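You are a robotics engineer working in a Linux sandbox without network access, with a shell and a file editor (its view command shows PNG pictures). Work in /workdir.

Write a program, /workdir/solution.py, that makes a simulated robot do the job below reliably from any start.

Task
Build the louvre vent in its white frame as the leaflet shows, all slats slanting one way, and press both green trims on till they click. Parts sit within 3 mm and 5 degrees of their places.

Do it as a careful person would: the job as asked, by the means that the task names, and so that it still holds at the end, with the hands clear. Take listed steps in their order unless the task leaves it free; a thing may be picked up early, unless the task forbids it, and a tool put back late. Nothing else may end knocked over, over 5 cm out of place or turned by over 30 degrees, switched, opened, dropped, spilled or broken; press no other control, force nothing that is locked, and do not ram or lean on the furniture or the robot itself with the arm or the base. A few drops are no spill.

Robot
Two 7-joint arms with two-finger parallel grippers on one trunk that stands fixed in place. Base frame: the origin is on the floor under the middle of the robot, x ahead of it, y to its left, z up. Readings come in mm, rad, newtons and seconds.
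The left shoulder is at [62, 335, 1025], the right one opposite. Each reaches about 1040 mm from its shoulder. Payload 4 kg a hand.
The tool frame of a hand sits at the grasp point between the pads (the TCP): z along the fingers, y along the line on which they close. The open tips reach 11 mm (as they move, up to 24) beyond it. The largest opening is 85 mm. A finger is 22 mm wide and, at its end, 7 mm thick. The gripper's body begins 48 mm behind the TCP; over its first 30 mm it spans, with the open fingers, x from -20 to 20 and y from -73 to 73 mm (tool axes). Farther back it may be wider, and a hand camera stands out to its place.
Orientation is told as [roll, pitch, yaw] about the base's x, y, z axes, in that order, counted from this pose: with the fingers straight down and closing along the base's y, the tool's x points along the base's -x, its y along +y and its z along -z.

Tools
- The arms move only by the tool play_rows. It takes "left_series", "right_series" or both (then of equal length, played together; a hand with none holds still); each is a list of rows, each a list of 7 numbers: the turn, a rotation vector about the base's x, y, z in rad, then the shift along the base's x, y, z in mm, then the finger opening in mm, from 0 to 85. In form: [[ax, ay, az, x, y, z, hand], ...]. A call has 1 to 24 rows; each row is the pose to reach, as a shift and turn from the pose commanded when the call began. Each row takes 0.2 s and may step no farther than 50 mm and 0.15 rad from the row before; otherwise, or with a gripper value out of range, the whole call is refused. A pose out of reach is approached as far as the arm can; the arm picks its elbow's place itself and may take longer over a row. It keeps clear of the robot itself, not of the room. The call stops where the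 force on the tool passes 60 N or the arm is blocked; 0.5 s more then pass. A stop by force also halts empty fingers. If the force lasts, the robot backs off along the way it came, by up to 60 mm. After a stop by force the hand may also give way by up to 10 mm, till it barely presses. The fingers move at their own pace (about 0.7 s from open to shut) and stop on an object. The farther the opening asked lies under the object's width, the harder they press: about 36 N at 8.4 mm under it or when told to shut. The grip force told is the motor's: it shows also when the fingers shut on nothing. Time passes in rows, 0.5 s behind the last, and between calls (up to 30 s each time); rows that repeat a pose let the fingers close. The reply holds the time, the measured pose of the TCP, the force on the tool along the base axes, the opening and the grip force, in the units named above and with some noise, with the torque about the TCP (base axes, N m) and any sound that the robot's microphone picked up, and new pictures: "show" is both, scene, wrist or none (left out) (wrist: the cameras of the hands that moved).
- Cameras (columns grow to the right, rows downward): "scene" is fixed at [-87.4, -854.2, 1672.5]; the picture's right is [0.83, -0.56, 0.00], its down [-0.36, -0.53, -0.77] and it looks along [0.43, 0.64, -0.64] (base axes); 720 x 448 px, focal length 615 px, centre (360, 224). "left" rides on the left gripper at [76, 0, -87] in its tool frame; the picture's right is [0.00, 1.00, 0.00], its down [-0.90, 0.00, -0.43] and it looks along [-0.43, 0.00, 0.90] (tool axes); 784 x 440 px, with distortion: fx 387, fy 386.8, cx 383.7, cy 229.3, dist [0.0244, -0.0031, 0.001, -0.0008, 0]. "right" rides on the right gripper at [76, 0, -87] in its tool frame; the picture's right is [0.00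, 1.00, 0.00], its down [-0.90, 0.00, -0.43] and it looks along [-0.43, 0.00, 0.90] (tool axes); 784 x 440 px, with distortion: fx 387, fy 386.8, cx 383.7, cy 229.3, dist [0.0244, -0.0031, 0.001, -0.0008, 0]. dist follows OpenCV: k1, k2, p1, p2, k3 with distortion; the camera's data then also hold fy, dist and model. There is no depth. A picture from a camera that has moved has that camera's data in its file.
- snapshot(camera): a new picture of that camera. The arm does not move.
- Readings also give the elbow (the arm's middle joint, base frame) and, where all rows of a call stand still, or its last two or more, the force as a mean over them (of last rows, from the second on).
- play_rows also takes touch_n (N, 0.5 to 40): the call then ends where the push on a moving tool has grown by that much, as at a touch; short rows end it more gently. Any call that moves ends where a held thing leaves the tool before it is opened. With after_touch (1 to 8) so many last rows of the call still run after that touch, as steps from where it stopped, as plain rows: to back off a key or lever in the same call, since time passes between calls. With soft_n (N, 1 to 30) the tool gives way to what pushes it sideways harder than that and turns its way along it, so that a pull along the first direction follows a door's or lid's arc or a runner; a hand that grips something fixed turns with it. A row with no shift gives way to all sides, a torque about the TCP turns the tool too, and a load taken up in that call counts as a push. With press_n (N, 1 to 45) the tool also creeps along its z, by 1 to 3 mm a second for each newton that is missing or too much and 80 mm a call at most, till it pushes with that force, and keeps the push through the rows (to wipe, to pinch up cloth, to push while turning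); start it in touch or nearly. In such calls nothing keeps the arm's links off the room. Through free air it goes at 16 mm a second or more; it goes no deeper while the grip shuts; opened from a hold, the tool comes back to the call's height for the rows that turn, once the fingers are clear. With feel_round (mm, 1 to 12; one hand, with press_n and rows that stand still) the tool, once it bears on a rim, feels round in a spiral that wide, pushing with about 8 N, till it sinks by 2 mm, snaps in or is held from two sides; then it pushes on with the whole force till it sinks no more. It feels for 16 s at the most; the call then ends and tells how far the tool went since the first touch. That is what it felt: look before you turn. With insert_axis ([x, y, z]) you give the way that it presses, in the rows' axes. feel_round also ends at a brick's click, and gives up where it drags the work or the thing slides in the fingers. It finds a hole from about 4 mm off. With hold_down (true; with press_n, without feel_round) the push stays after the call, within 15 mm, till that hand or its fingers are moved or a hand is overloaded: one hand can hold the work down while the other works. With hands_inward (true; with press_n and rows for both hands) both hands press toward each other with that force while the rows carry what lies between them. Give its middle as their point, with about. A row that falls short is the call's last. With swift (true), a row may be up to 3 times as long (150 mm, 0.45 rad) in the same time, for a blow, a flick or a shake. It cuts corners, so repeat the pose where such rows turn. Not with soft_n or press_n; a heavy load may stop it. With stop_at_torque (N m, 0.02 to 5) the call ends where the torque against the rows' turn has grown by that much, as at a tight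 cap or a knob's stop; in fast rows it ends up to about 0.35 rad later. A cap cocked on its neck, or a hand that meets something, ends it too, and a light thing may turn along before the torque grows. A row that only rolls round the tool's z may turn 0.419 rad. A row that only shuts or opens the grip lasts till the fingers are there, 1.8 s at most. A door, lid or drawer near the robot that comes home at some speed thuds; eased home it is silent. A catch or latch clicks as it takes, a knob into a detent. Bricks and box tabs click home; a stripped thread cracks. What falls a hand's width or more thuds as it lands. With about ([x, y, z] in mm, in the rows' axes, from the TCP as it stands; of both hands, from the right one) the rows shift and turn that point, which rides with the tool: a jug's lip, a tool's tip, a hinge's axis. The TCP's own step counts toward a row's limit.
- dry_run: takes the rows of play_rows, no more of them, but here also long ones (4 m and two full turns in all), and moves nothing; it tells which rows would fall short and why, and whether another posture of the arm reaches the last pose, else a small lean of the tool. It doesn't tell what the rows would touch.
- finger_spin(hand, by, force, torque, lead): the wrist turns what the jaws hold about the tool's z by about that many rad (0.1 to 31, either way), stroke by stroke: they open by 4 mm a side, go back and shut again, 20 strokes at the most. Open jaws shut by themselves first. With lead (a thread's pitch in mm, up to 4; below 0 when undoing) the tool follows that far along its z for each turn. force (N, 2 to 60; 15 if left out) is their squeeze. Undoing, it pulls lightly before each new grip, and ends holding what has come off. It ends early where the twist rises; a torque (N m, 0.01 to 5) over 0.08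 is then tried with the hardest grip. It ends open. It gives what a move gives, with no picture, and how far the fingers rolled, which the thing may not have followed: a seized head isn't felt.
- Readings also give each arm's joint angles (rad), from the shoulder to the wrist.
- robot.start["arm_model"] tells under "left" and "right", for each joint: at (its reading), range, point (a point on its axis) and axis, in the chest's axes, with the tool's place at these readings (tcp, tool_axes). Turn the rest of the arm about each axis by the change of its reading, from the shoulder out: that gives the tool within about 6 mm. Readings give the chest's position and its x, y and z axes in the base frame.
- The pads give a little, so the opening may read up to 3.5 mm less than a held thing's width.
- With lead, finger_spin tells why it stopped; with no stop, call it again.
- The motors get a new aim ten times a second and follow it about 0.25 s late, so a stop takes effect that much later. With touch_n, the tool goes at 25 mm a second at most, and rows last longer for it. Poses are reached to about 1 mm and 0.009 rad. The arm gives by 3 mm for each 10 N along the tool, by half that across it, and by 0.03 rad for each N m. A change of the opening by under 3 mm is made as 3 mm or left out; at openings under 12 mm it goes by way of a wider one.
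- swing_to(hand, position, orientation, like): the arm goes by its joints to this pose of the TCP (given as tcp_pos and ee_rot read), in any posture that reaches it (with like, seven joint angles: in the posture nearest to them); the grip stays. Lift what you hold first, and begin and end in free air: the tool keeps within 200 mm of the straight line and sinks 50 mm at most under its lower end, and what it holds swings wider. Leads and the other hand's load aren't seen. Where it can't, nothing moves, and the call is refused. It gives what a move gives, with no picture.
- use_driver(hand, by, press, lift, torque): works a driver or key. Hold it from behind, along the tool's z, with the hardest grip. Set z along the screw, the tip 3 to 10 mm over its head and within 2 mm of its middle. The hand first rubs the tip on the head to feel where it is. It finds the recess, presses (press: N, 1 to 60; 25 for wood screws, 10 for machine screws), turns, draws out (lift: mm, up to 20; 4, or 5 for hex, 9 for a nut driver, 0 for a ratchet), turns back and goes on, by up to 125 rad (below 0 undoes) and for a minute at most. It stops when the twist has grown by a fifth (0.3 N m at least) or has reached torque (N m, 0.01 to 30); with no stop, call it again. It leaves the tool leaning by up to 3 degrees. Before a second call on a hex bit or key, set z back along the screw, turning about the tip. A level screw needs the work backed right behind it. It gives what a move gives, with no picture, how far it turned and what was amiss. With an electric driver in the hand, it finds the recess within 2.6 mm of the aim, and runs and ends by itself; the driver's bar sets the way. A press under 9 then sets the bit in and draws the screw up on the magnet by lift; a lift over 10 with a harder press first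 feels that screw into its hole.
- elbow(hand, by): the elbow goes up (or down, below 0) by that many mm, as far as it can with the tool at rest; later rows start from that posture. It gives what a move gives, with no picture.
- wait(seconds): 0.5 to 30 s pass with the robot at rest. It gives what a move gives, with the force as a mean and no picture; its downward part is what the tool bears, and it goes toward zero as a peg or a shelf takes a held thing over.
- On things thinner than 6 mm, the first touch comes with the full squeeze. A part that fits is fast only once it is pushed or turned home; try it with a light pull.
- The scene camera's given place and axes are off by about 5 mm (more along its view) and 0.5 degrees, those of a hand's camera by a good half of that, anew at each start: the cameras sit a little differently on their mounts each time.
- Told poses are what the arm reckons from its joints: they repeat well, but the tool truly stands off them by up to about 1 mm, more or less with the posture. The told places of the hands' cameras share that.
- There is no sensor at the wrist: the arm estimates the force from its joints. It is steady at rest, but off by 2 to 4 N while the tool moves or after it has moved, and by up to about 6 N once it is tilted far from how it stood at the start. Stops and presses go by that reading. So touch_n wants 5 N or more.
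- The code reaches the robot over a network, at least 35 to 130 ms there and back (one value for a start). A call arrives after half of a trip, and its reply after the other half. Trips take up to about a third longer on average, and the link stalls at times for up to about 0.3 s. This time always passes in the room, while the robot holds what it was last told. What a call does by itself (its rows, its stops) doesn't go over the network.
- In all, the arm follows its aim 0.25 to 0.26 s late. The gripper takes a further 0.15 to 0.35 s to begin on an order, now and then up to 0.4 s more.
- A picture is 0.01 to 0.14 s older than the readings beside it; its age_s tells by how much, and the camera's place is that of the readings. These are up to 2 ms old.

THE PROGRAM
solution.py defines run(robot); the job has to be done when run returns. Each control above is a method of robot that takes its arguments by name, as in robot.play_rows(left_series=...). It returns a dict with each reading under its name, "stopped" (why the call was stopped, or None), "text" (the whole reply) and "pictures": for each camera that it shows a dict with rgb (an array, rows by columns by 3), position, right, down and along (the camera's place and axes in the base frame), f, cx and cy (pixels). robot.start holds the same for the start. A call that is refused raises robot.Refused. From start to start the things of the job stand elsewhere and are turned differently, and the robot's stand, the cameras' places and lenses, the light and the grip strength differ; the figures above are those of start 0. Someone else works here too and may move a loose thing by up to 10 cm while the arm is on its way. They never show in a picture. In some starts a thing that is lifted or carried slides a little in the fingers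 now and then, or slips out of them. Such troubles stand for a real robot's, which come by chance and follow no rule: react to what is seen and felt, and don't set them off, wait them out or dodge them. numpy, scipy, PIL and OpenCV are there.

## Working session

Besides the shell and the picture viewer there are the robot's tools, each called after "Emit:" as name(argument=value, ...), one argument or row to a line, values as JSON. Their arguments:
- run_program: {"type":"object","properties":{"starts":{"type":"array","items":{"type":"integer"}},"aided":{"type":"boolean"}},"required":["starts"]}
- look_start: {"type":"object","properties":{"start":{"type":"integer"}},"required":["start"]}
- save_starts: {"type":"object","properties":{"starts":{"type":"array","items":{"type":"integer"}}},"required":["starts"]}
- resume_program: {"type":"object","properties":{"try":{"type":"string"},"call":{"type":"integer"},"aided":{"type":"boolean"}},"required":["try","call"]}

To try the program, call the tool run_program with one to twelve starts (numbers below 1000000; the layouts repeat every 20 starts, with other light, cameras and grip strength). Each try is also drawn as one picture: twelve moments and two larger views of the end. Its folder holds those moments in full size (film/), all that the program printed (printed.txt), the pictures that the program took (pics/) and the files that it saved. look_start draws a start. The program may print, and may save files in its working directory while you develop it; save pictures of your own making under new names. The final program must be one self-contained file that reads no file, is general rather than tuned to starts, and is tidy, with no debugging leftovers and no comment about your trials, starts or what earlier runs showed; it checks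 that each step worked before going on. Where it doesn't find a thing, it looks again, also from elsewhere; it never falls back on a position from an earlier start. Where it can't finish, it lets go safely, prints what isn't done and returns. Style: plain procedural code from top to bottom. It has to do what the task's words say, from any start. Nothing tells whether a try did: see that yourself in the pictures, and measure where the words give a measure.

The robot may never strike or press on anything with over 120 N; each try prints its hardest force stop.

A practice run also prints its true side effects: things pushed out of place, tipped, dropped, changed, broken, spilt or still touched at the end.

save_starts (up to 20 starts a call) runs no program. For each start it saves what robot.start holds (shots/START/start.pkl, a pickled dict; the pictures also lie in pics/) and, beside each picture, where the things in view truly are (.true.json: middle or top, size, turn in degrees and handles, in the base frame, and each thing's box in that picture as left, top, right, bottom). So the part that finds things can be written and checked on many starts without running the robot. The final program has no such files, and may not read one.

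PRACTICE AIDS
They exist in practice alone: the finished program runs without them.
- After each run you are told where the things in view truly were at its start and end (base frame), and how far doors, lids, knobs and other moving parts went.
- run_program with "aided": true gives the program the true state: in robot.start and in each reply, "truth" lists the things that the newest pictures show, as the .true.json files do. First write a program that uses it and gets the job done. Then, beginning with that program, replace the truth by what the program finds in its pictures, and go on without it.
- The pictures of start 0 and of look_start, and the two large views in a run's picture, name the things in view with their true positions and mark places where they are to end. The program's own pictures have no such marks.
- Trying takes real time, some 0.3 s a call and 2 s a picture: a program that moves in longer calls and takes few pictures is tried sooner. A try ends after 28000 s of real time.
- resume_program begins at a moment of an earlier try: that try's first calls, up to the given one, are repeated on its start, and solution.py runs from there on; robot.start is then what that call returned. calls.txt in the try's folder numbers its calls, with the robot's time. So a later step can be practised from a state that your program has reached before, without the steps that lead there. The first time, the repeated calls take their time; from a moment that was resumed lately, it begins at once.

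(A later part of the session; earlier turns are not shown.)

```bash
cd /workdir && cat src/a_geo.py src/b_vis.py
```

```text
"""Builds the louvre vent: screen, two slat holders, eight slats, two trims.

Lengths are in mm and angles in degrees; a pose is a 4 x 4 matrix. In a part's own axes x runs
across it, y along it and z up from its underside. The frame's x points away from the robot.
"""
import itertools

import cv2
import numpy as np
from scipy.spatial.transform import Rotation

inv = np.linalg.inv
norm = np.linalg.norm


# ---------------------------------------------------------------- poses

def pose(p=(0, 0, 0), roll=0.0, pitch=0.0, yaw=0.0):
    T = np.eye(4)
    T[:3, :3] = Rotation.from_euler("xyz", [roll, pitch, yaw], degrees=True).as_matrix()
    T[:3, 3] = p
    return T


def nudge(d):
    """The pose for three shifts and a rotation vector."""
    T = np.eye(4)
    T[:3, :3] = Rotation.from_rotvec(np.radians(d[3:])).as_matrix()
    T[:3, 3] = d[:3]
    return T


def offset(A, B):
    """The nudge that leads from A to B, in A's axes."""
    D = inv(A) @ B
    return np.r_[D[:3, 3], np.degrees(Rotation.from_matrix(D[:3, :3]).as_rotvec())]


def put(T, points):
    return np.asarray(points, float) @ T[:3, :3].T + T[:3, 3]


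def shifted(T, by):
    return pose(by) @ T


def raised(T, by):
    return T @ pose((0, 0, by))


def wrap(angle):
    return (angle + 180) % 360 - 180


def heading(v):
    return np.degrees(np.arctan2(v[1], v[0]))


# ---------------------------------------------------------------- shapes

def loop(corners):
    return list(zip(corners, corners[1:] + corners[:1]))


def mirrored(pairs, axes=(0, 1)):
    for axis in axes:
        flip = 1 - 2 * np.eye(3)[axis]
        pairs = pairs + [(flip * p, flip * q) for p, q in pairs]
    return pairs


def box_edges(lo, hi):
    corners = list(itertools.product(*zip(lo, hi)))
    return [(corners[i], corners[i | b]) for i in range(8) for b in (1, 2, 4) if not i & b]


def shape(edges, boxes, step=3.0, colour=None):
    """Points along a thing's edges, to match with pictures, and the boxes that it fills."""
    points, tangents = [], []
    for p, q in np.array(edges, float):
        length = norm(q - p)
        n = max(1, int(length / (step if length > 30 else step / 2)))
        points += [p + (q - p) * (k + 0.5) / n for k in range(n)]
        tangents += [(q - p) / length] * n
    return {"points": np.array(points), "tangents": np.array(tangents), "colour": colour,
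            "boxes": np.sort(np.array(boxes, float).reshape(-1, 2, 3), axis=1)}


def merged(things, at):
    """Several things, given as (shape, pose), as one shape in the axes of a pose."""
    parts = [(form, inv(at) @ T) for form, T in things]
    return {"points": np.concatenate([put(T, form["points"]) for form, T in parts]),
            "tangents": np.concatenate([form["tangents"] @ T[:3, :3].T for form, T in parts]), "parts": parts}


def skin(form):
    """Points all over the boxes that a thing fills."""
    if "skin" not in form:
        points = []
        for (lo, hi), axis in itertools.product(form["boxes"], range(3)):
            ticks = [np.linspace(a, b, 2 if k == axis else int((b - a) / 3) + 2) for k, (a, b) in enumerate(zip(lo, hi))]
            points.append(np.stack(np.meshgrid(*ticks), -1).reshape(-1, 3))
        form["skin"] = np.concatenate(points)
    return form["skin"]


def within(form, T, points, margin):
    """Which of the points lie in a thing at T, deeper than the margin."""
    P = put(inv(T), points)[:, None]
    return ((P > form["boxes"][:, 0] + margin) & (P < form["boxes"][:, 1] - margin)).all(2).any(1)


def frame_shape():
    edges = [((65, 0, 36), (65, 143, 36)), ((62, 0, 36), (62, 140, 36)),
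             ((0, 143, 36), (44, 143, 36)), ((0, 140, 36), (44, 140, 36)),
             ((44.7, 139, 36), (44.7, 132, 36)), ((48, 139, 36), (48, 132, 36)),
             ((44.7, 132, 36), (48, 132, 36)), ((34, 0, 3), (34, 128, 3)), ((0, 128, 3), (34, 128, 3)),
             ((65, 157, 0), (65, 157, POST_TOP)), ((65, 143, 36), (65, 143, POST_TOP)),
             ((44, 157, 12), (44, 157, POST_TOP)), ((44, 143, 36), (44, 143, POST_TOP))]
    edges += loop([(44, 143, POST_TOP), (65, 143, POST_TOP), (65, 157, POST_TOP), (44, 157, POST_TOP)])
    boxes = [((62, 0, 0), (65, 143, 36)), ((0, 140, 0), (65, 143, 36)), ((44, 143, 0), (65, 157, POST_TOP)),
             ((44.7, 132, 0), (48, 140, 36)), ((34, 0, 0), (65, 143, 3)), ((0, 128, 0), (65, 143, 3)),
             ((51.5, 147, 0), (57.5, 153, PIN_TOP)), ((65, 78, 0), (82, 122, 12)), ((0, 143, 0), (30, 160, 12))]
    return shape(mirrored(edges), mirrored(boxes))


def screen_shape():
    edges = [((43, 0, 3), (43, 138.5, 3)), ((0, 138.5, 3), (43, 138.5, 3)),
             ((6, 0, 18), (6, 130, 18)), ((0, 130, 18), (6, 130, 18))]
    return shape(mirrored(edges), [((-43, -138.5, 0), (43, 138.5, 3)), ((-6, -130, 0), (6, 130, 18))])


def holder_shape(telling=False):
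    """The slots' mouths lean toward -y. With telling, only the edges that show which way round it is."""
    slope = np.tan(np.radians(SLANT))
    middles = FIRST_SLOT - SLOT_PITCH * np.arange(8)
    edges = [((x, y + side + 6 * slope, 38), (x, y + side + 18 * slope, 26))
             for y, x, side in itertools.product(middles, (-6, 6), (-2.35, 2.35))]
    edges += [(p, q) for p, q in box_edges((-6, -139, 0), (6, 139, 44)) if p[1] == q[1]]
    if not telling:
        edges += mirrored([((6, -139, 0), (6, 139, 0))], (0,))
        for a, b in zip(np.r_[139, middles - 4.9], np.r_[middles + 2.35, -139]):
            edges += [(p, q) for p, q in loop([(-6, a, 44), (6, a, 44), (6, b, 44), (-6, b, 44)])
                      if abs(p[1] + q[1]) < 278]
    return shape(edges, [((-6, -139, 0), (6, 139, 44))], colour="dark")


def trim_shape():
    edges = box_edges((-10.5, -157, 0), (10.5, 157, 12))
    ring = [(3.6 * np.cos(a), 150 + 3.6 * np.sin(a), 12) for a in np.radians(np.arange(0, 360, 30))]
    return shape(edges + mirrored(loop(ring), (1,)), [((-10.5, -157, 0), (10.5, 157, 12))], colour="green")


def slat_shape():
    box = (-1.5, -60.5, 0), (1.5, 60.5, 42)
    return shape(box_edges(*box), [box], step=2.0)


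def rack_shape():
    boxes = mirrored([((-139, 0, 0), (139, 45, 7.5)), ((-139, 34, 0), (139, 45, 22))], (1,))
    return shape([e for box in boxes for e in box_edges(*box)], boxes, step=6.0)


def pad_shape():
    """The edges of the wide open finger pads, in the tool's axes."""
    edges = [((11, 44.16, -26), (11, 44.16, 9)), ((11, 49.3, -26), (11, 49.3, 9)),
             ((11, 44.7, -27), (11, 48.8, -27)), ((11, 44.2, 10.3), (11, 48.8, 10.3)),
             ((-11, 42.75, -15), (-11, 42.75, 7)), ((7, 42.5, 10.1), (-5, 42.5, 10.1))]
    return shape(mirrored(edges, (1,)), [], step=1.0)


def tip_reach(opening):
    """How far the fingertips reach beyond the TCP."""
    return np.sqrt(57.5 ** 2 - (opening / 2 - 5.7) ** 2) - 33.7


def hand_boxes(opening):
    """One half of a hand: four boxes of the finger, then the body, the wrist and the camera."""
    y, tip = opening / 2, tip_reach(opening)
    return np.array([((-11, y, tip - 38), (11, y + 7, tip)), ((-8, y, tip - 20), (8, y + 12, tip - 6)),
                     ((-13, y, tip - 40), (13, y + 18, tip - 20)), ((-14, y + 2, tip - 62), (14, y + 33, tip - 40)),
                     ((-20, 0, -100), (20, 73, -48)), ((-45, 0, -330), (45, 45, -100)),
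                     ((45, 0, -170), (100, 30, -100))])


def hand_shape(opening, boxes=7):
    return shape([], mirrored(list(hand_boxes(opening)[:boxes]), (1,)))


SLANT = 32.5        # the slots' lean from upright
SLOT_PITCH = 32.0
FIRST_SLOT = 109.85  # the middle of the leftmost slot at the holder's top
SLOT_DEPTH = 25.5   # from there along the slot to a seated slat's lower edge
FLOOR, WALL_TOP, POST_TOP, PIN_TOP = 3.0, 36.0, 62.6, 70.0
SHAPES = {"frame": frame_shape(), "screen": screen_shape(), "holder": holder_shape(),
          "holder marks": holder_shape(True), "trim": trim_shape(), "slat": slat_shape(), "rack": rack_shape(), "pads": pad_shape()}
MOUNT = pose((76, 0, -87), pitch=-25.5) @ pose(yaw=90)   # a hand's camera in its tool axes
FINGERS_DOWN = pose(pitch=180)


# ---------------------------------------------------------------- matching shapes with pictures

def view_of(picture):
    T = pose(picture["position"])
    axes = np.array([picture["right"], picture["down"], picture["along"]]).T
    T[:3, :3] = Rotation.from_matrix(axes).as_matrix()
    return {"pose": T, "image": cv2.GaussianBlur(picture["rgb"].astype(np.float32), (0, 0), 0.6),
            "focal": np.array([picture["f"], picture.get("fy", picture["f"])]),
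            "centre": np.array([picture["cx"], picture["cy"]]),
            "dist": picture.get("dist", np.zeros(5)), "hands": []}


def pixels(view, T, points):
    """Where the points of a thing at T show in the picture, and which of them lie inside it."""
    C = put(inv(view["pose"]) @ T, points)
    depth = np.maximum(C[..., 2], 1.0)
    x, y = np.clip(C[..., 0] / depth, -2, 2), np.clip(C[..., 1] / depth, -2, 2)
    k1, k2, p1, p2, k3 = view["dist"]
    r2 = x * x + y * y
    gain = 1 + r2 * (k1 + r2 * (k2 + r2 * k3))
    u = x * gain + 2 * p1 * x * y + p2 * (r2 + 2 * x * x)
    v = y * gain + p1 * (r2 + 2 * y * y) + 2 * p2 * x * y
    q = np.stack([u, v], -1) * view["focal"] + view["centre"]
    size = np.array(view["image"].shape[1::-1])
    return q, (C[..., 2] > 20) & (q > 3).all(-1) & (q < size - 4).all(-1)


def hidden(view, T, points, things, margin=0.0):
    """Which points of a thing at T lie behind the things, given as (shape, pose)."""
    behind = np.zeros(len(points), bool)
    for other, at in things:
        P = put(inv(at) @ T, points)
        ray = put(inv(at), view["pose"][:3, 3]) - P
        ray[np.abs(ray) < 1e-9] = 1e-9
        for lo, hi in other["boxes"]:
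            a, b = (lo - margin - P) / ray, (hi + margin - P) / ray
            near, far = np.minimum(a, b).max(1), np.maximum(a, b).min(1)
            behind |= (near < far) & (far > 0) & (near < 1)
    return behind


def scan(view, form, T, reach, others):
    """The picture's contrast across each visible edge point, in half pixels out to reach."""
    q, ok = pixels(view, T, form["points"])
    P, D, q = form["points"][ok], form["tangents"][ok], q[ok]
    along = pixels(view, T, P + D)[0] - q
    distance = norm(put(T, P) - view["pose"][:3, 3], axis=1)
    ok = norm(along, axis=1) > 0.25 * view["focal"][0] / distance
    itself = [(part, T @ at) for part, at in form.get("parts", [(form, np.eye(4))])]
    ok &= ~hidden(view, T, P, itself + list(others), -0.15) & ~hidden(view, T, P, view["hands"], 0.5)
    P, q, along = P[ok], q[ok], along[ok] / norm(along[ok], axis=1, keepdims=True)
    across = along[:, ::-1] * [1, -1]
    steps = np.arange(-reach - 0.5, reach + 0.75, 0.5)
    strip = np.zeros((len(P), len(steps), 3), np.float32)
    for side in range(-2, 3) if len(P) else ():
        grid = ((q + side * along)[:, None] + steps[:, None] * across[:, None]).astype(np.float32)
        strip += cv2.remap(view["image"], grid, None, cv2.INTER_CUBIC, borderMode=cv2.BORDER_REPLICATE) / 5
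    contrast = norm(strip[:, 2:] - strip[:, :-2], axis=-1)
    if form.get("colour") and len(P):
        grid = (q[:, None] + steps[1:-1, None] * across[:, None]).astype(np.float32)
        mask = cv2.remap(colour_masks(view)[form["colour"]].astype(np.float32), grid, None, cv2.INTER_LINEAR)
        contrast *= 0.03 + 0.97 * cv2.dilate(mask, np.ones((1, 9), np.uint8))
    level = strip[:, 1:-1].mean(-1) + 40
    moves = [((pixels(view, T @ nudge(0.1 * d), P)[0] - q) * across).sum(1) / 0.1 for d in np.eye(6)]
    return contrast, level, np.array(moves).T


def scan_all(views, form, T, reach, others):
    return [np.concatenate(part) for part in zip(*[scan(v, form, T, reach, others) for v in views])]


def nearest_edges(contrast, level, within):
    """For each edge point, the distance in pixels to the picture's edge, and how far to trust it."""
    steps = (np.arange(contrast.shape[1]) - contrast.shape[1] // 2) / 2
    merit = np.zeros(contrast.shape)
    mid = contrast[:, 1:-1]
    merit[:, 1:-1] = mid * (mid >= contrast[:, :-2]) * (mid > contrast[:, 2:])
    merit *= np.exp(-(steps / within) ** 2) * (np.abs(steps) <= within)
    i, k = np.arange(len(contrast)), np.clip(merit.argmax(1), 1, len(steps) - 2)
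    a, b, c = contrast[i, k - 1], contrast[i, k], contrast[i, k + 1]
    miss = steps[k] + np.clip(0.25 * (a - c) / np.minimum(a - 2 * b + c, -1e-6), -0.5, 0.5)
    return miss, np.clip((b / level[i, k] - 0.02) / 0.04, 0, 1) * (merit[i, k] > 0)


def sweep(views, form, T, axes, span, others):
    """Tries a grid of nudges along some axes, ever finer, for the one that lays most edges on edges."""
    for _ in range(4):
        moves = scan_all(views, form, T, 1, others)[2][:, axes]
        if len(moves) < 10:
            break
        swing = np.maximum(np.percentile(np.abs(moves), 98, axis=0) * span, 0.1)
        step = max(0.6, (np.prod(2 * swing) / 6000) ** (1 / len(axes)))
        reach = int(min(swing.sum(), 120)) + 3
        contrast, level, moves = scan_all(views, form, T, reach, others)
        response = contrast / (contrast + 0.08 * level)
        response = cv2.dilate(response, np.ones((1, 2 * int(step) + 1), np.uint8))
        response[:, [0, -1]] = response.mean()
        ticks = np.ceil(swing / step)
        grid = np.array(list(itertools.product(*[np.arange(-n, n + 1) / n for n in ticks])))
        index = np.rint(2 * (grid * span @ moves[:, axes].T + reach)).astype(int).clip(0, 4 * reach)
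        score = response[np.arange(len(response)), index].mean(1) - 0.002 * (grid ** 2).sum(1)
        best = np.zeros(6)
        best[axes] = grid[score.argmax()] * span
        T = T @ nudge(best)
        if step <= 0.6:
            break
        span = np.minimum(span, 2 * span / ticks)
    return T


def doubt_of(*spreads):
    return np.diag(np.square(spreads, dtype=float))


def locate(views, form, guess, doubt, others=(), stages=(), telling=(0, 1)):
    """Fits a shape's edges to pictures, from a guess whose doubt is a covariance in its own axes.

    Returns the pose, the doubt that is left, and between them the share of the visible edge points
    that match: of all, and of those that tell about each of the telling axes, whichever is least.
    """
    T = guess
    for axes in stages:
        T = sweep(views, form, T, axes, 2 * np.sqrt(np.diag(doubt))[axes], others)
    for within in (3.0, 2.0, 1.5, 1.5):
        contrast, level, moves = scan_all(views, form, T, 4, others)
        if len(moves) < 10:
            return guess, 0.0, doubt
        miss, trust = nearest_edges(contrast, level, within)
        d, pull = np.zeros(6), inv(doubt) @ offset(T, guess)
        for _ in range(5):
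            weight = 0.3 * trust / (1 + (3 * (miss - moves @ d) / within) ** 2)
            stiffness = moves.T @ (moves * weight[:, None]) + inv(doubt)
            d = np.linalg.solve(stiffness, moves.T @ (weight * miss) + pull)
        T = T @ nudge(d)
    hits, say = trust * (np.abs(miss - moves @ d) < 0.8), moves[:, list(telling)] ** 2 + 1e-3
    return T, min([hits.mean(), *(hits @ say / say.sum(0))]), inv(stiffness)


def camera_mount(views):
    """A hand camera's true place in the tool's axes, from pictures of the wide open fingers."""
    views = [dict(v, pose=MOUNT, hands=[]) for v in views]
    T, match, _ = locate(views, SHAPES["pads"], np.eye(4), doubt_of(4, 3, 5, 0.3, 0.3, 0.3), (), [[0, 1, 2]])
    return inv(T) @ MOUNT, match


# ---------------------------------------------------------------- finding things on the table

def colour_masks(view):
    """Masks from 0 to 1 of the parts' colours, taken relative to the blue table top."""
    if "masks" not in view:
        r, g, b = np.log(cv2.GaussianBlur(view["image"], (0, 0), 0.7).clip(0, 255) + 6).transpose(2, 0, 1)
        blue, green = b - r, g - (r + b) / 2
        table = blue > np.percentile(blue, 95) - 0.12
        light, blue, green = [c - np.median(c[table]) for c in (g, blue, green)]
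        leafy = np.clip((green - 0.08) / 0.12, 0, 1)
        brown = np.clip((-0.5 - blue) / 0.15, 0, 1)
        grey = np.clip((-0.12 - blue) / 0.12, 0, 1) * (1 - leafy) * (1 - brown)
        view["masks"] = {"green": leafy, "brown": brown, "grey": grey,
                         "white": grey * np.clip((light + 0.05) / 0.25, 0, 1),
                         "dark": np.maximum(grey, np.clip((-0.55 - light) / 0.2, 0, 1) * (1 - leafy) * (1 - brown))
                         * np.clip((0.15 - light) / 0.25, 0, 1)}
    return view["masks"]


def plan_map(views, colour, heights, area, cell, others=()):
    """A map of the table (rows: x, columns: y): 1 where the colour shows at all heights, -1 where
    it doesn't, 0 where no picture tells."""
    xs, ys = np.arange(*area[0], cell), np.arange(*area[1], cell)
    low = np.full(len(xs) * len(ys), np.inf, np.float32)
    for view, z in itertools.product(views, heights):
        P = np.stack(np.broadcast_arrays(xs[:, None], ys, z), -1).reshape(-1, 3)
        q, ok = pixels(view, np.eye(4), P)
        ok[ok] = ~hidden(view, np.eye(4), P[ok], view["hands"] + list(others), 1.0)
        q = np.rint(q[ok]).astype(int)
        low[ok] = np.minimum(low[ok], colour_masks(view)[colour][q[:, 1], q[:, 0]])
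    return np.where(np.isinf(low), 0, 2 * low - 1).reshape(len(xs), len(ys)).astype(np.float32)


def rectangles(chart, area, cell, size, hole=(0, 0), rim=7.0, count=3):
    """The best places (score up to 1, x, y, yaw) of a rectangle with a free rim on a map."""
    n = int((np.hypot(*size) / 2 + rim) / cell) + 2
    gx, gy = np.mgrid[-n:n + 1, -n:n + 1] * cell
    best, turn = np.full(chart.shape, -1.0), np.zeros(chart.shape)
    for yaw in np.arange(-90, 90, 2.0):
        c, s = np.cos(np.radians(yaw)), np.sin(np.radians(yaw))
        u, v = np.abs(c * gx + s * gy), np.abs(c * gy - s * gx)
        out = np.maximum(u - size[0] / 2, v - size[1] / 2)
        within = np.maximum(u - hole[0] / 2, v - hole[1] / 2) < 0
        body = (out <= 0) & ~within
        free = ((out > 2) & (out <= rim + 2)) | within
        ends = (u <= size[0] / 2) & (np.abs(out) < 12) & (v > size[1] / 2 - 12)
        kernel = 0.55 * body / body.sum() - 0.3 * free / free.sum() - 0.15 * ends * np.sign(v - size[1] / 2) / ends.sum()
        score = cv2.filter2D(chart, -1, kernel.astype(np.float32), borderType=cv2.BORDER_CONSTANT)
        turn[score > best] = yaw
        best = np.maximum(best, score)
    found = []
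    X, Y = np.mgrid[:chart.shape[0], :chart.shape[1]] * cell
    for _ in range(count):
        i = np.unravel_index(best.argmax(), best.shape)
        found.append((best[i], area[0][0] + X[i], area[1][0] + Y[i], turn[i]))
        c, s = np.cos(np.radians(turn[i])), np.sin(np.radians(turn[i]))
        dx, dy = X - X[i], Y - Y[i]
        best[(np.abs(c * dx + s * dy) < size[0] * 0.9) & (np.abs(c * dy - s * dx) < size[1] * 0.7)] = -1
    return found
```

```bash
cd /workdir && cat src/c_mot.py src/d_find.py src/d_lost.py
```

```text
# ---------------------------------------------------------------- the arms

OTHER = {"left": "right", "right": "left"}
SIDE = {"left": 1, "right": -1}
bot = {}      # the robot, its newest readings, the poses and openings asked, the cameras' mounts
placed = {}   # name: pose of each thing whose place is known
mislaid = []  # (kind, last pose) of each part that has to be looked for


def order(control, **arguments):
    reply = inject(control, arguments) or getattr(bot["robot"], control)(**arguments)  #D
    bot["read"].update(reply)
    trace(control, arguments, reply)  #D
    return reply


def tool(hand):
    read = bot["read"]
    return pose(read[hand + "_tcp_pos"], *np.degrees(read[hand + "_ee_rot"])) @ FINGERS_DOWN


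def opening(hand):
    return bot["read"][hand + "_finger_gap"]


def from_shoulder(hand, T):
    """From a hand's shoulder to its wrist, with the tool at T."""
    return put(T, (0, 0, -310)) - np.add(bot["read"]["chest position"], (62, 335 * SIDE[hand], 0))


def hand_yaw(T):
    _, _, z, w = Rotation.from_matrix((T @ FINGERS_DOWN)[:3, :3]).as_quat()
    return 2 * np.degrees(np.arctan2(z, w))


def strain(hand, T):
    """0 for a pose that the arm reaches with ease, over 1 for one that it may not reach."""
    arm = from_shoulder(hand, T)
    twist = abs(wrap(hand_yaw(T) - heading(arm) - 180))
    length = norm(arm)
    dip = np.arccos(np.clip((length ** 2 + 314 ** 2 - 421 ** 2) / (628 * length), -1, 1)) - np.arcsin(arm[2] / length)
    forearm = np.r_[arm[:2] / norm(arm[:2]) * np.cos(dip), -np.sin(dip)]
    bend = np.degrees(np.arccos(np.clip(forearm @ T[:3, 2], -1, 1)))
    return max(0.0, (length - 680) / 40, (300 - length) / 50, (twist - 125) / 25, (bend - 105) / 12)


def play(hand, poses, grip=None, **options):
    """Plays tool poses as rows, and keeps track of the commanded pose that rows count from."""
    if grip is not None:
        bot["grip"][hand] = grip
    start, aim = bot["aim"][hand], poses[-1]
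    rows = [[*Rotation.from_matrix(T[:3, :3] @ start[:3, :3].T).as_rotvec(), *(T - start)[:3, 3], bot["grip"][hand]]
            for T in poses]
    reply = order("play_rows", **{hand + "_series": np.array(rows).tolist()}, **options)
    if reply["stopped"]:
        way = offset(start, aim)
        aim = start @ nudge(way * (offset(start, tool(hand)) @ way) / (way @ way + 1e-9))
    miss = offset(aim, tool(hand))
    if norm(miss[:3]) > 5 or norm(miss[3:]) > 2 or "now the measured one" in reply["text"]:
        aim = tool(hand)
    elif norm(offset(start, aim)) > 1 and not options:
        aim = aim @ nudge(0.25 * miss)
    bot["aim"][hand] = aim
    return reply


def go(hand, goal, grip=None, step=35.0, **options):
    """Moves the tool straight to the goal, turning the way round that the wrist allows.

    Returns whether it got there without a stop.
    """
    for _ in range(4):
        start = bot["aim"][hand]
        yaws = hand_yaw(start), hand_yaw(goal)
        swing = wrap(heading(from_shoulder(hand, goal)) - heading(from_shoulder(hand, start)))
        wrist = np.degrees(bot["read"][hand + "_joint angles"][6])
        turn = min(wrap(yaws[1] - yaws[0]) + np.array([0, -360, 360]),
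                   key=lambda a: max(abs(wrist - SIDE[hand] * (a - swing)), 165))
        leans = [pose(yaw=-yaw) @ T for yaw, T in zip(yaws, (start, goal))]
        lean = offset(*leans) * [0, 0, 0, 1, 1, 1]
        shift = (goal - start)[:3, 3]
        n = int(max(norm(shift) / step, (abs(turn) + norm(lean)) / 6.5)) + 1
        shares = np.arange(1, n + 1) / n if n < 3 else np.r_[0.4, np.arange(1, n), n - 0.4, n] / n
        poses = [pose(yaw=yaws[0] + turn * s) @ leans[0] @ nudge(lean * s) for s in shares[:24]]
        for T, s in zip(poses, shares):
            T[:3, 3] = start[:3, 3] + shift * s
        if play(hand, poses, grip, **options)["stopped"]:
            return False
        left = offset(tool(hand), goal)
        if norm(left[:3]) < 4 and norm(left[3:]) < 2:
            return True
        log("  SHORT", hand, left) if len(shares) <= 24 else 0  #D
        if len(shares) <= 24:
            bot["aim"][hand] = tool(hand)
        if norm(offset(start, tool(hand))) < 1:
            break
    return False


def travel(hand, goal, grip=None):
    """Goes up, across at a safe height and down to the goal."""
    here = bot["aim"][hand]
    if norm(offset(here, goal)) < 2 and grip in (None, bot["grip"][hand]):
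        return True
    height = max(table_height() + 130, min(here[2, 3], goal[2, 3]))
    for T in (here, goal):
        if T[2, 3] < height - 3 and not go(hand, shifted(T, (0, 0, height - T[2, 3])), grip):
            return False
    return go(hand, goal, grip)


def set_fingers(hand, width):
    play(hand, [bot["aim"][hand]] * 2, width)


def look(hand):
    """A picture from a hand's camera, with the camera's true place and what both hands hide."""
    view = view_of(play(hand, [bot["aim"][hand]], show="wrist")["pictures"][hand])
    view["tool"] = view["pose"] @ inv(MOUNT)
    view["tool"][:3, 3] = tool(hand)[:3, 3]
    view["pose"] = view["tool"] @ bot["mount"][hand]
    view["hands"] = [(hand_shape(opening(hand), 5), view["tool"]),
                     (hand_shape(opening(OTHER[hand])), tool(OTHER[hand]))]
    keep(view, hand)  #D
    return view


def rest_pose(hand):
    """Out of the other hand's way, with its side of the table in view."""
    return pose((520, 25 + 365 * SIDE[hand], 1040), yaw=-90 * SIDE[hand]) @ FINGERS_DOWN


def rest(hand):
    travel(hand, rest_pose(hand), 85)


def swing_to_rest(hand):
    """Also brings the arm into its plain posture, elbow up."""
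    T = rest_pose(hand)
    like = [0.0, 0.5, 0.0, 1.3, 0.0, 1.3, -1.5 * SIDE[hand]]
    order("swing_to", hand=hand, position=T[:3, 3].tolist(), orientation=[0, 0, np.radians(hand_yaw(T))], like=like)
    bot["aim"][hand] = tool(hand)


# ---------------------------------------------------------------- finding the parts

TABLE = 740.0
OUTLINES = {   # colour, heights at which it shows, outline, hole in it
    "frame": ("grey", (3,), (130, 290), (68, 256)),
    "screen": ("grey", (3,), (86, 277), (0, 0)),
    "holder": ("dark", (3, 40), (12, 278), (0, 0)),
    "trim": ("green", (1, 11), (21, 314), (0, 0)),
    "rack": ("brown", (8,), (92, 272), (0, 0))}
CORES = {"frame": ("white", 55, 2), "screen": ("white", 0, 9), "holder": ("dark", 0, 12),
         "trim": ("green", 0, 6), "slat": ("grey", 0, 32)}   # colour, x and z of a line inside it


def kind_of(name):
    return name.split()[0]


def known(*but):
    return [(SHAPES[kind_of(name)], T) for name, T in placed.items() if name not in but]


def loose(kind):
    return [name for name in placed if name.startswith(kind + " loose")]


def note_loose(kind, T):
    name = next(name for k in itertools.count() if (name := f"{kind} loose {k}") not in placed)
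    placed[name] = T
    return name


def table_height():
    return placed["frame"][2, 3] if "frame" in placed else TABLE


def work_area():
    if "frame" not in placed:
        return (300, 820), (-350, 400)
    x, y, _ = placed["frame"][:3, 3]
    return (x - 360, x + 230), (y - 520, y + 520)


def outlines(kind, views, others, count):
    """Rough poses of the things of one kind on the table."""
    colour, heights, size, hole = OUTLINES[kind]
    chart = plan_map(views, colour, table_height() + np.array(heights), work_area(), 3.0, others)
    return [pose((x, y, table_height()), yaw=yaw)
            for score, x, y, yaw in rectangles(chart, work_area(), 3.0, size, hole, count=count) if score > 0.25]


def colour_share(kind, views, T, others):
    """How much of a thing at T shows its proper colour."""
    colour, x, z = CORES[kind]
    core = np.array([(x, y, z) for y in np.linspace(-0.9, 0.9, 40) * SHAPES[kind]["boxes"][0, 1, 1]])
    seen = [0.0]
    for view in views:
        q, ok = pixels(view, T, core)
        q = np.rint(q[ok & ~hidden(view, T, core, others + view["hands"], 1.0)]).astype(int)
        seen += list(colour_masks(view)[colour][q[:, 1], q[:, 0]])
    return np.mean(seen)


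def slots_match(kind, views, T, others):
    """For a holder, how well its slots' slant matches the pictures."""
    if kind != "holder":
        return 0.0
    return locate(views, SHAPES["holder marks"], T, doubt_of(*[0.03] * 6), others)[1]


def own_axes(T):
    """The numbers of a part's axes (three shifts, three turns) in the order across, along, up."""
    return np.array([0, 1, 2, 3, 4, 5] if abs(T[2, 2]) > abs(T[2, 0]) else [2, 1, 0, 5, 4, 3])


def refine(kind, views, guess, others, telling=(0, 1)):
    """How well a thing that lies near the guess matches the pictures, and its exact pose."""
    fits, axes = [], own_axes(guess)
    for turn in (0, 180) if kind == "holder" and guess[2, 2] > 0.99 else (0,):
        doubt = doubt_of(*np.array([4, 6, 1.2 if "frame" in placed else 4, 0.3, 0.3, 2])[axes])
        T, match, doubt = locate(views, SHAPES[kind], guess @ pose(yaw=turn), doubt, others,
                                 (axes[[0, 5]], axes[[1, 2]], axes[[0, 2, 5]]), axes[list(telling)])
        colour = colour_share(kind, views, T, others)
        log("    refine", kind, match, colour, slots_match(kind, views, T, others), offset(placed.get("frame", np.eye(4)), T), np.sqrt(np.diag(doubt))[:3])  #D
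        if np.diag(doubt)[axes[list(telling)]].max() > 5 or colour < 0.5:
            match = 0.0
        fits.append((match + slots_match(kind, views, T, others), match, T))
    return max(fits, key=lambda fit: fit[0])[1:]


def search(kind, views, others, count=1):
    """The poses of up to count things of one kind that the pictures show on the table."""
    found = []
    for guess in outlines(kind, views, others, count + 3):
        match, T = refine(kind, views, guess, others + [(SHAPES[kind], U) for U in found])
        if match > 0.5 and all(norm((T - U)[:3, 3]) > 10 for U in found):
            found.append(T)
        if len(found) == count:
            break
    return found


def anchored(view, at, others=(), fixed=("frame",)):
    """Corrects a camera's place so that the fixed things show where they are known to be.

    Returns the view and the doubt that is left, in the axes of a pose nearby.
    """
    form = merged([(SHAPES[kind_of(name)], placed[name]) for name in fixed], at)
    prior = doubt_of(0.8, 0.8, 0.8, 0.2, 0.2, 0.2)
    T, match, doubt = locate([view], form, at, prior, known(*fixed) + list(others), ([0, 1], [0, 2], [1, 2]))
    log("    anchor", view.get("id"), match, offset(at, T), np.sqrt(np.diag(doubt)))  #D
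    return (dict(view, pose=at @ inv(T) @ view["pose"]), doubt) if match > 0.6 else (view, prior)


def look_from(hand, x, y, height):
    """A picture of the table from above a spot given relative to the frame."""
    travel(hand, pose(placed["frame"][:3, 3] + (x, y, height), yaw=-90 * SIDE[hand]) @ FINGERS_DOWN, 85)
    return look(hand)


def find_frame():
    """Calibrates the hands' cameras and finds the frame. Returns the pictures taken."""
    views = []
    for hand in OTHER:
        swing_to_rest(hand)
    for hand in OTHER:
        view = look(hand)
        mount, match = camera_mount([view, view_of(bot["robot"].start["pictures"][hand])])
        log("mount", hand, offset(MOUNT, mount), match)  #D
        if match > 0.6:
            bot["mount"][hand] = mount
        views.append(dict(view, pose=view["tool"] @ bot["mount"][hand]))
    for x, y in ((480, 150), (620, 100), (480, 0), (620, 250), (None, None)):
        found = search("frame", views[-2:], [])
        if found or x is None:
            break
        go("left", pose((x, y, 1040), yaw=-90) @ FINGERS_DOWN)
        views.append(look("left"))
    if found:
        placed["frame"] = found[0]
    return views


def survey(views):
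    """Notes the places of the frame, the rack and the loose parts."""
    near = []
    for hand in OTHER:
        near.append(look_from(hand, -70, 130 * SIDE[hand], 230))
        go(hand, rest_pose(hand))
    fits = [refine("frame", [view], placed["frame"], []) for view in near]
    seen = [offset(placed["frame"], T) for match, T in fits if match > 0.5]
    if seen:
        F = placed["frame"] @ nudge(np.mean(seen, axis=0))
        placed["frame"] = pose(F[:3, 3], yaw=heading(F[:, 0]))
    views = [anchored(view, placed["frame"])[0] for view in views[:2] + near]
    for kind, count in (("screen", 1), ("trim", 2), ("holder", 2)):
        for T in search(kind, views, known(), count):
            note_loose(kind, T)
    row = [(SHAPES["slat"], pose((34 * (k - 3.5), 0, 8))) for k in range(8)]
    for guess in outlines("rack", views, known(), 1):
        guess = guess @ pose(yaw=90 if guess[1, 0] < 0 else -90)
        T, match, _ = locate(views, merged(row, np.eye(4)), guess, doubt_of(22, 6, 1, 0.3, 0.3, 2),
                             known() + [(SHAPES["rack"], guess)], ([0, 5], [1], [0, 5]))
        log("rack", match, offset(guess, T))  #D
        if match > 0.4:
            placed["rack"] = T
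            for _, at in row:
                note_loose("slat", T @ at)
    for name, T in placed.items():  #D
        log(name, T[:3, 3], heading(T[:, 0]))  #D


# ---------------------------------------------------------------- finding a part that lies anyhow

DICE = np.random.default_rng(0)


def clues(view, kind, others):
    """Maps of the edges that no known thing explains (their direction doubled, as a complex number)
    and of the plain areas in a part's colour."""
    light = np.log(view["image"] + 25)
    slopes = cv2.Sobel(light, -1, 1, 0) / 8 + 1j * cv2.Sobel(light, -1, 0, 1) / 8
    power = (np.abs(slopes) ** 2).sum(-1)
    edges = (slopes ** 2).sum(-1) / (power + 0.03 ** 2)
    plain = colour_masks(view)[CORES[kind][0] if kind != "screen" else "grey"].copy()
    if kind in ("slat", "trim"):
        plain *= (1 - cv2.GaussianBlur(np.abs(edges), (0, 0), 1.5)) * (1 - 0.5 * colour_masks(view)["white"])
    for form, T in others:
        outline = shape([edge for box in form["boxes"] for edge in box_edges(*box)], [])
        q, ok = pixels(view, T, outline["points"])
        ok[ok] = ~hidden(view, T, outline["points"][ok], others, -0.15)
        ends = pixels(view, T, (outline["points"] + 2 * outline["tangents"])[ok])[0]
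        for a, b in zip(np.rint(2 * q[ok] - ends).astype(int), np.rint(ends).astype(int)):
            (u0, v0), (u1, v1) = np.maximum(np.minimum(a, b) - 2, 0), np.maximum(a, b) + 3
            patch = edges[v0:v1, u0:u1]
            patch[(patch * np.conj(complex(*(b - a)) ** 2)).real < -0.8 * np.abs(patch) * norm(b - a) ** 2] *= 0.3
    return edges.astype(np.complex64), plain.astype(np.float32)


def box_scores(views, maps, half, poses):
    """How well a box, centred at each of many poses, lies on the clues."""
    signs = np.array([s for s in itertools.product((-1, 0, 1), repeat=3) if np.count_nonzero(s) in (1, 2)])
    sizes = np.where(signs == 0, half, 1).prod(1)
    face = np.count_nonzero(signs, axis=1) == 1
    rows = [(s * half + (s == 0) * half * t, s, f) for s, size, f in zip(signs, sizes, face)
            for n in [int(round(size ** 0.5 / 8)) if f else int(round(size ** 0.5 / 1.3)) * (size > 5)]
            for t in (np.arange(n) + 0.5) / max(n, 1) * 2 - 1]
    points, signs, face = [np.array(column) for column in zip(*rows)]
    R, p = poses[:, :3, :3], poses[:, None, :3, 3]
    P = points @ R.transpose(0, 2, 1) + p
    ahead = P[:, ~face] + (signs[~face] == 0) @ R.transpose(0, 2, 1)
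    total = np.zeros(len(poses))
    for view, (edges, plain) in zip(views, maps):
        eye = (view["pose"][:3, 3] - p) @ R
        q, inside = pixels(view, np.eye(4), P)
        shown = (signs * eye > half).any(-1)
        u, v = np.rint(q * inside[..., None]).astype(int).transpose(2, 0, 1)
        along = (pixels(view, np.eye(4), ahead)[0] - q[:, ~face]) @ [1, 1j]
        on_edge = -(edges[v[:, ~face], u[:, ~face]] * np.conj(along ** 2)).real / (np.abs(along) ** 2 + 0.1)
        for value, part, weight in ((on_edge, ~face, 1.0), (plain[v[:, face], u[:, face]], face, 0.4)):
            total += weight * (value * (shown & inside)[:, part]).sum(1) / (shown[:, part].sum(1) + 1e-6)
    return total / len(views)


def jittered(poses, spreads):
    steps = DICE.normal(size=(len(poses), 6)) * spreads * DICE.uniform(0.1, 1, (len(poses), 1))
    moves = np.tile(np.eye(4), (len(poses), 1, 1))
    moves[:, :3, :3] = Rotation.from_rotvec(np.radians(steps[:, 3:])).as_matrix()
    moves[:, :3, 3] = steps[:, :3]
    return poses @ moves


def middle_of(kind):
    return pose(SHAPES[kind]["boxes"][0].mean(0))


def half_size(kind):
    return np.ptp(SHAPES[kind]["boxes"][0], axis=0) / 2


def scattered(kind, last, spread, n=100000):
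    """Random poses of the middle of a part that has fallen from its last pose."""
    half, wide = half_size(kind), DICE.uniform(0.3, 1.6, n)
    turns = np.c_[DICE.choice((0, 90), n) * (kind != "screen") + wide * DICE.normal(0, 22, n),
                  wide * DICE.normal(0, 900 / half[1], n),
                  heading(last[:, 1]) - 90 + wide * DICE.normal(0, 30 * spread / half[1], n)]
    poses = np.tile(np.eye(4), (n, 1, 1))
    poses[:, :3, :3] = Rotation.from_euler("yxz", turns, degrees=True).as_matrix()
    poses[:, :2, 3] = last[:2, 3] + DICE.normal(0, spread, (n, 2))
    poses[:, 2, 3] = table_height() + np.abs(poses[:, 2, :3]) @ half + 55 * DICE.random(n) ** 2
    return poses


def bred(kind, views, others, poses):
    """Varies poses of a part's middle and keeps the better ones, round by round in sharper pictures.

    Returns the best few that differ.
    """
    half, sharp = half_size(kind), [clues(view, kind, others) for view in views]
    swing = np.degrees(1 / np.array([half[1], max(half[0], half[2], 15), half[1]]))
    for blur, count, brood in ((7, 2000, 0), (7, 1200, 8), (6, 800, 12), (5, 500, 16), (4, 300, 20), (3, 200, 30),
                               (2.2, 120, 30), (1.6, 80, 40), (1.2, 60, 50), (1.0, 60, 50)):
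        maps = [((blur + 1) / 2 * (cv2.GaussianBlur(e.real, (0, 0), blur) + 1j * cv2.GaussianBlur(e.imag, (0, 0), blur)),
                 cv2.GaussianBlur(c, (0, 0), blur / 2)) for e, c in sharp]
        spreads = 1.3 * blur * np.r_[1, half[1] / 25, 1, swing]
        family = np.array([poses] + [jittered(poses, spreads) for _ in range(brood)])
        flat = family.reshape(-1, 4, 4)
        scores = np.concatenate([box_scores(views, maps, half, flat[i:i + 1000]) for i in range(0, len(flat), 1000)])
        sunk = table_height() + np.abs(flat[:, 2, :3]) @ half - flat[:, 2, 3]
        scores = (scores - 0.03 * np.maximum(sunk - 1, 0)).reshape(brood + 1, -1)
        ranks = np.argsort(-scores.max(0))[:count]
        poses = family[scores.argmax(0)[ranks], ranks]
    log("    bred", scores.max(0)[ranks][[0, 1, 2, 5, 10, 20]])  #D
    unlike = []
    for T in poses:
        if all(norm((T - U)[:3, 3]) > 5 or abs(T[:3, 0] @ U[:3, 0]) < 0.98 for U in unlike):
            unlike.append(T)
    return unlike[:4]


def settled(kind, views, guess, others):
    """How well a part that lies anyhow near the guess matches the pictures, and its exact pose."""
    length = half_size(kind)[1]
    doubt = doubt_of(1.5, length / 10, 1.5, 90 / length, 2.2, 90 / length)
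    T, _, doubt = locate(views, SHAPES[kind], guess, doubt, others, ([1],))
    T, match, _ = locate(views, SHAPES[kind], T, doubt + doubt_of(0.5, 2, 0.5, 0.3, 0.5, 0.3), others, ([1],), ())
    return match, T


def best_of(kind, views, others, middles, like):
    """The match and the pose of the best of a few candidates for a part's middle.

    Of the ways round that look alike, it takes the one nearest to a given pose.
    """
    solid = np.concatenate([put(T, skin(form)) for form, T in others])
    flips, fits = [pose(), pose(pitch=180), pose(yaw=180), pose(roll=180)], []
    for middle in middles:
        guesses = sorted((middle @ flip @ inv(middle_of(kind)) for flip in flips),
                         key=lambda T: -3 * T[:3, 2] @ like[:3, 2] - T[:3, 1] @ like[:3, 1])
        for guess in guesses[:4 if kind == "holder" else 1]:
            match, T = settled(kind, views, guess, others)
            colour = colour_share(kind, views, T, others)
            clash = within(SHAPES[kind], T, solid, 1.0 if kind == "slat" else 2.5).sum()
            log("    fallen", kind, match, slots_match(kind, views, T, others), colour, clash, offset(placed["frame"], T))  #D
            match *= colour > 0.5 and clash < 100
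            fits.append((match + colour + slots_match(kind, views, T, others), match, T))
    return max(fits, key=lambda fit: fit[0])[1:]


def look_round(spot, distance):
    """Pictures of a spot on the table from four sides."""
    plans = []
    for hand, sideways, back in itertools.product(OTHER, (-6, 4, 14), (-5, 5, 15, 25)):
        stops = [pose(spot, roll=roll - sideways * SIDE[hand], pitch=pitch - back) @ pose(yaw=-90 * SIDE[hand])
                 @ FINGERS_DOWN @ pose((0.4 * distance - 76, 0, 87 - distance))
                 for roll, pitch in ((-12, 14), (12, 14), (12, -14), (-12, -14))]
        cost = sum(5 * strain(hand, T) + norm(from_shoulder(hand, T)) / 400 for T in stops)
        plans.append((cost + (sideways + abs(back)) / 15 + DICE.random(), hand, stops))
    _, hand, stops = min(plans, key=lambda plan: plan[0])
    rest(OTHER[hand])
    views = []
    for T in stops:
        travel(hand, T, 85)
        views.append(anchored(look(hand), placed["frame"])[0])
    return views


def recheck_loose(views, spot):
    """Notes anew the long loose parts near a spot, which a falling one may have moved."""
    for name in loose("screen") + loose("holder") + loose("trim"):
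        kind, T = kind_of(name), placed[name]
        if norm(put(T, SHAPES[kind]["points"]) - spot, axis=1).min() < 110:
            match, U = refine(kind, views, T, known(name), (0,))
            if match > 0.4:
                placed[name] = U
            else:
                mislaid.append((kind, placed.pop(name)))


def find_again(kind, last):
    """Looks for a part where it was last, then round that spot, then all over the table.

    Returns the name under which it is noted, or None.
    """
    ring = [(0, 0), (0, 0), (0, -100), (0, 100), (-100, 0), (80, 0)] if last is not None else []
    spots = [shifted(last, (x, y, 0)) for x, y in ring]
    spots += [placed["frame"] @ pose((x, y, 0), yaw=90 * (abs(y) > 150)) for x, y in
              ((-150, 0), (-40, 260), (-40, -240), (0, 0), (-200, 250), (-200, -250), (-40, 420), (-40, -420))]
    for k, near in enumerate(spots):
        for _ in range(3):
            spot = np.r_[(near @ middle_of(kind))[:2, 3], table_height() + 20]
            views = look_round(spot, 270 if kind == "slat" else 330)
            recheck_loose(views, spot)
            poses = scattered(kind, near @ middle_of(kind), 60 if k else 35)
            match, T = best_of(kind, views, known(), bred(kind, views, known(), poses), pose())
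            if match < 0.6 and kind != "slat":
                match, T = next(((0.6, U) for U in search(kind, views, known())), (match, T))
            log("  FOUND" if match >= 0.55 else "  not found", kind, match, offset(placed["frame"], T), "up", T[2, :3])  #D
            note(kind, T, views)  #D
            if match >= 0.55 and norm((T @ middle_of(kind))[:2, 3] - spot[:2]) < 70:
                return note_loose(kind, T)
            if match < 0.3:
                break
            near = T
    return None
```

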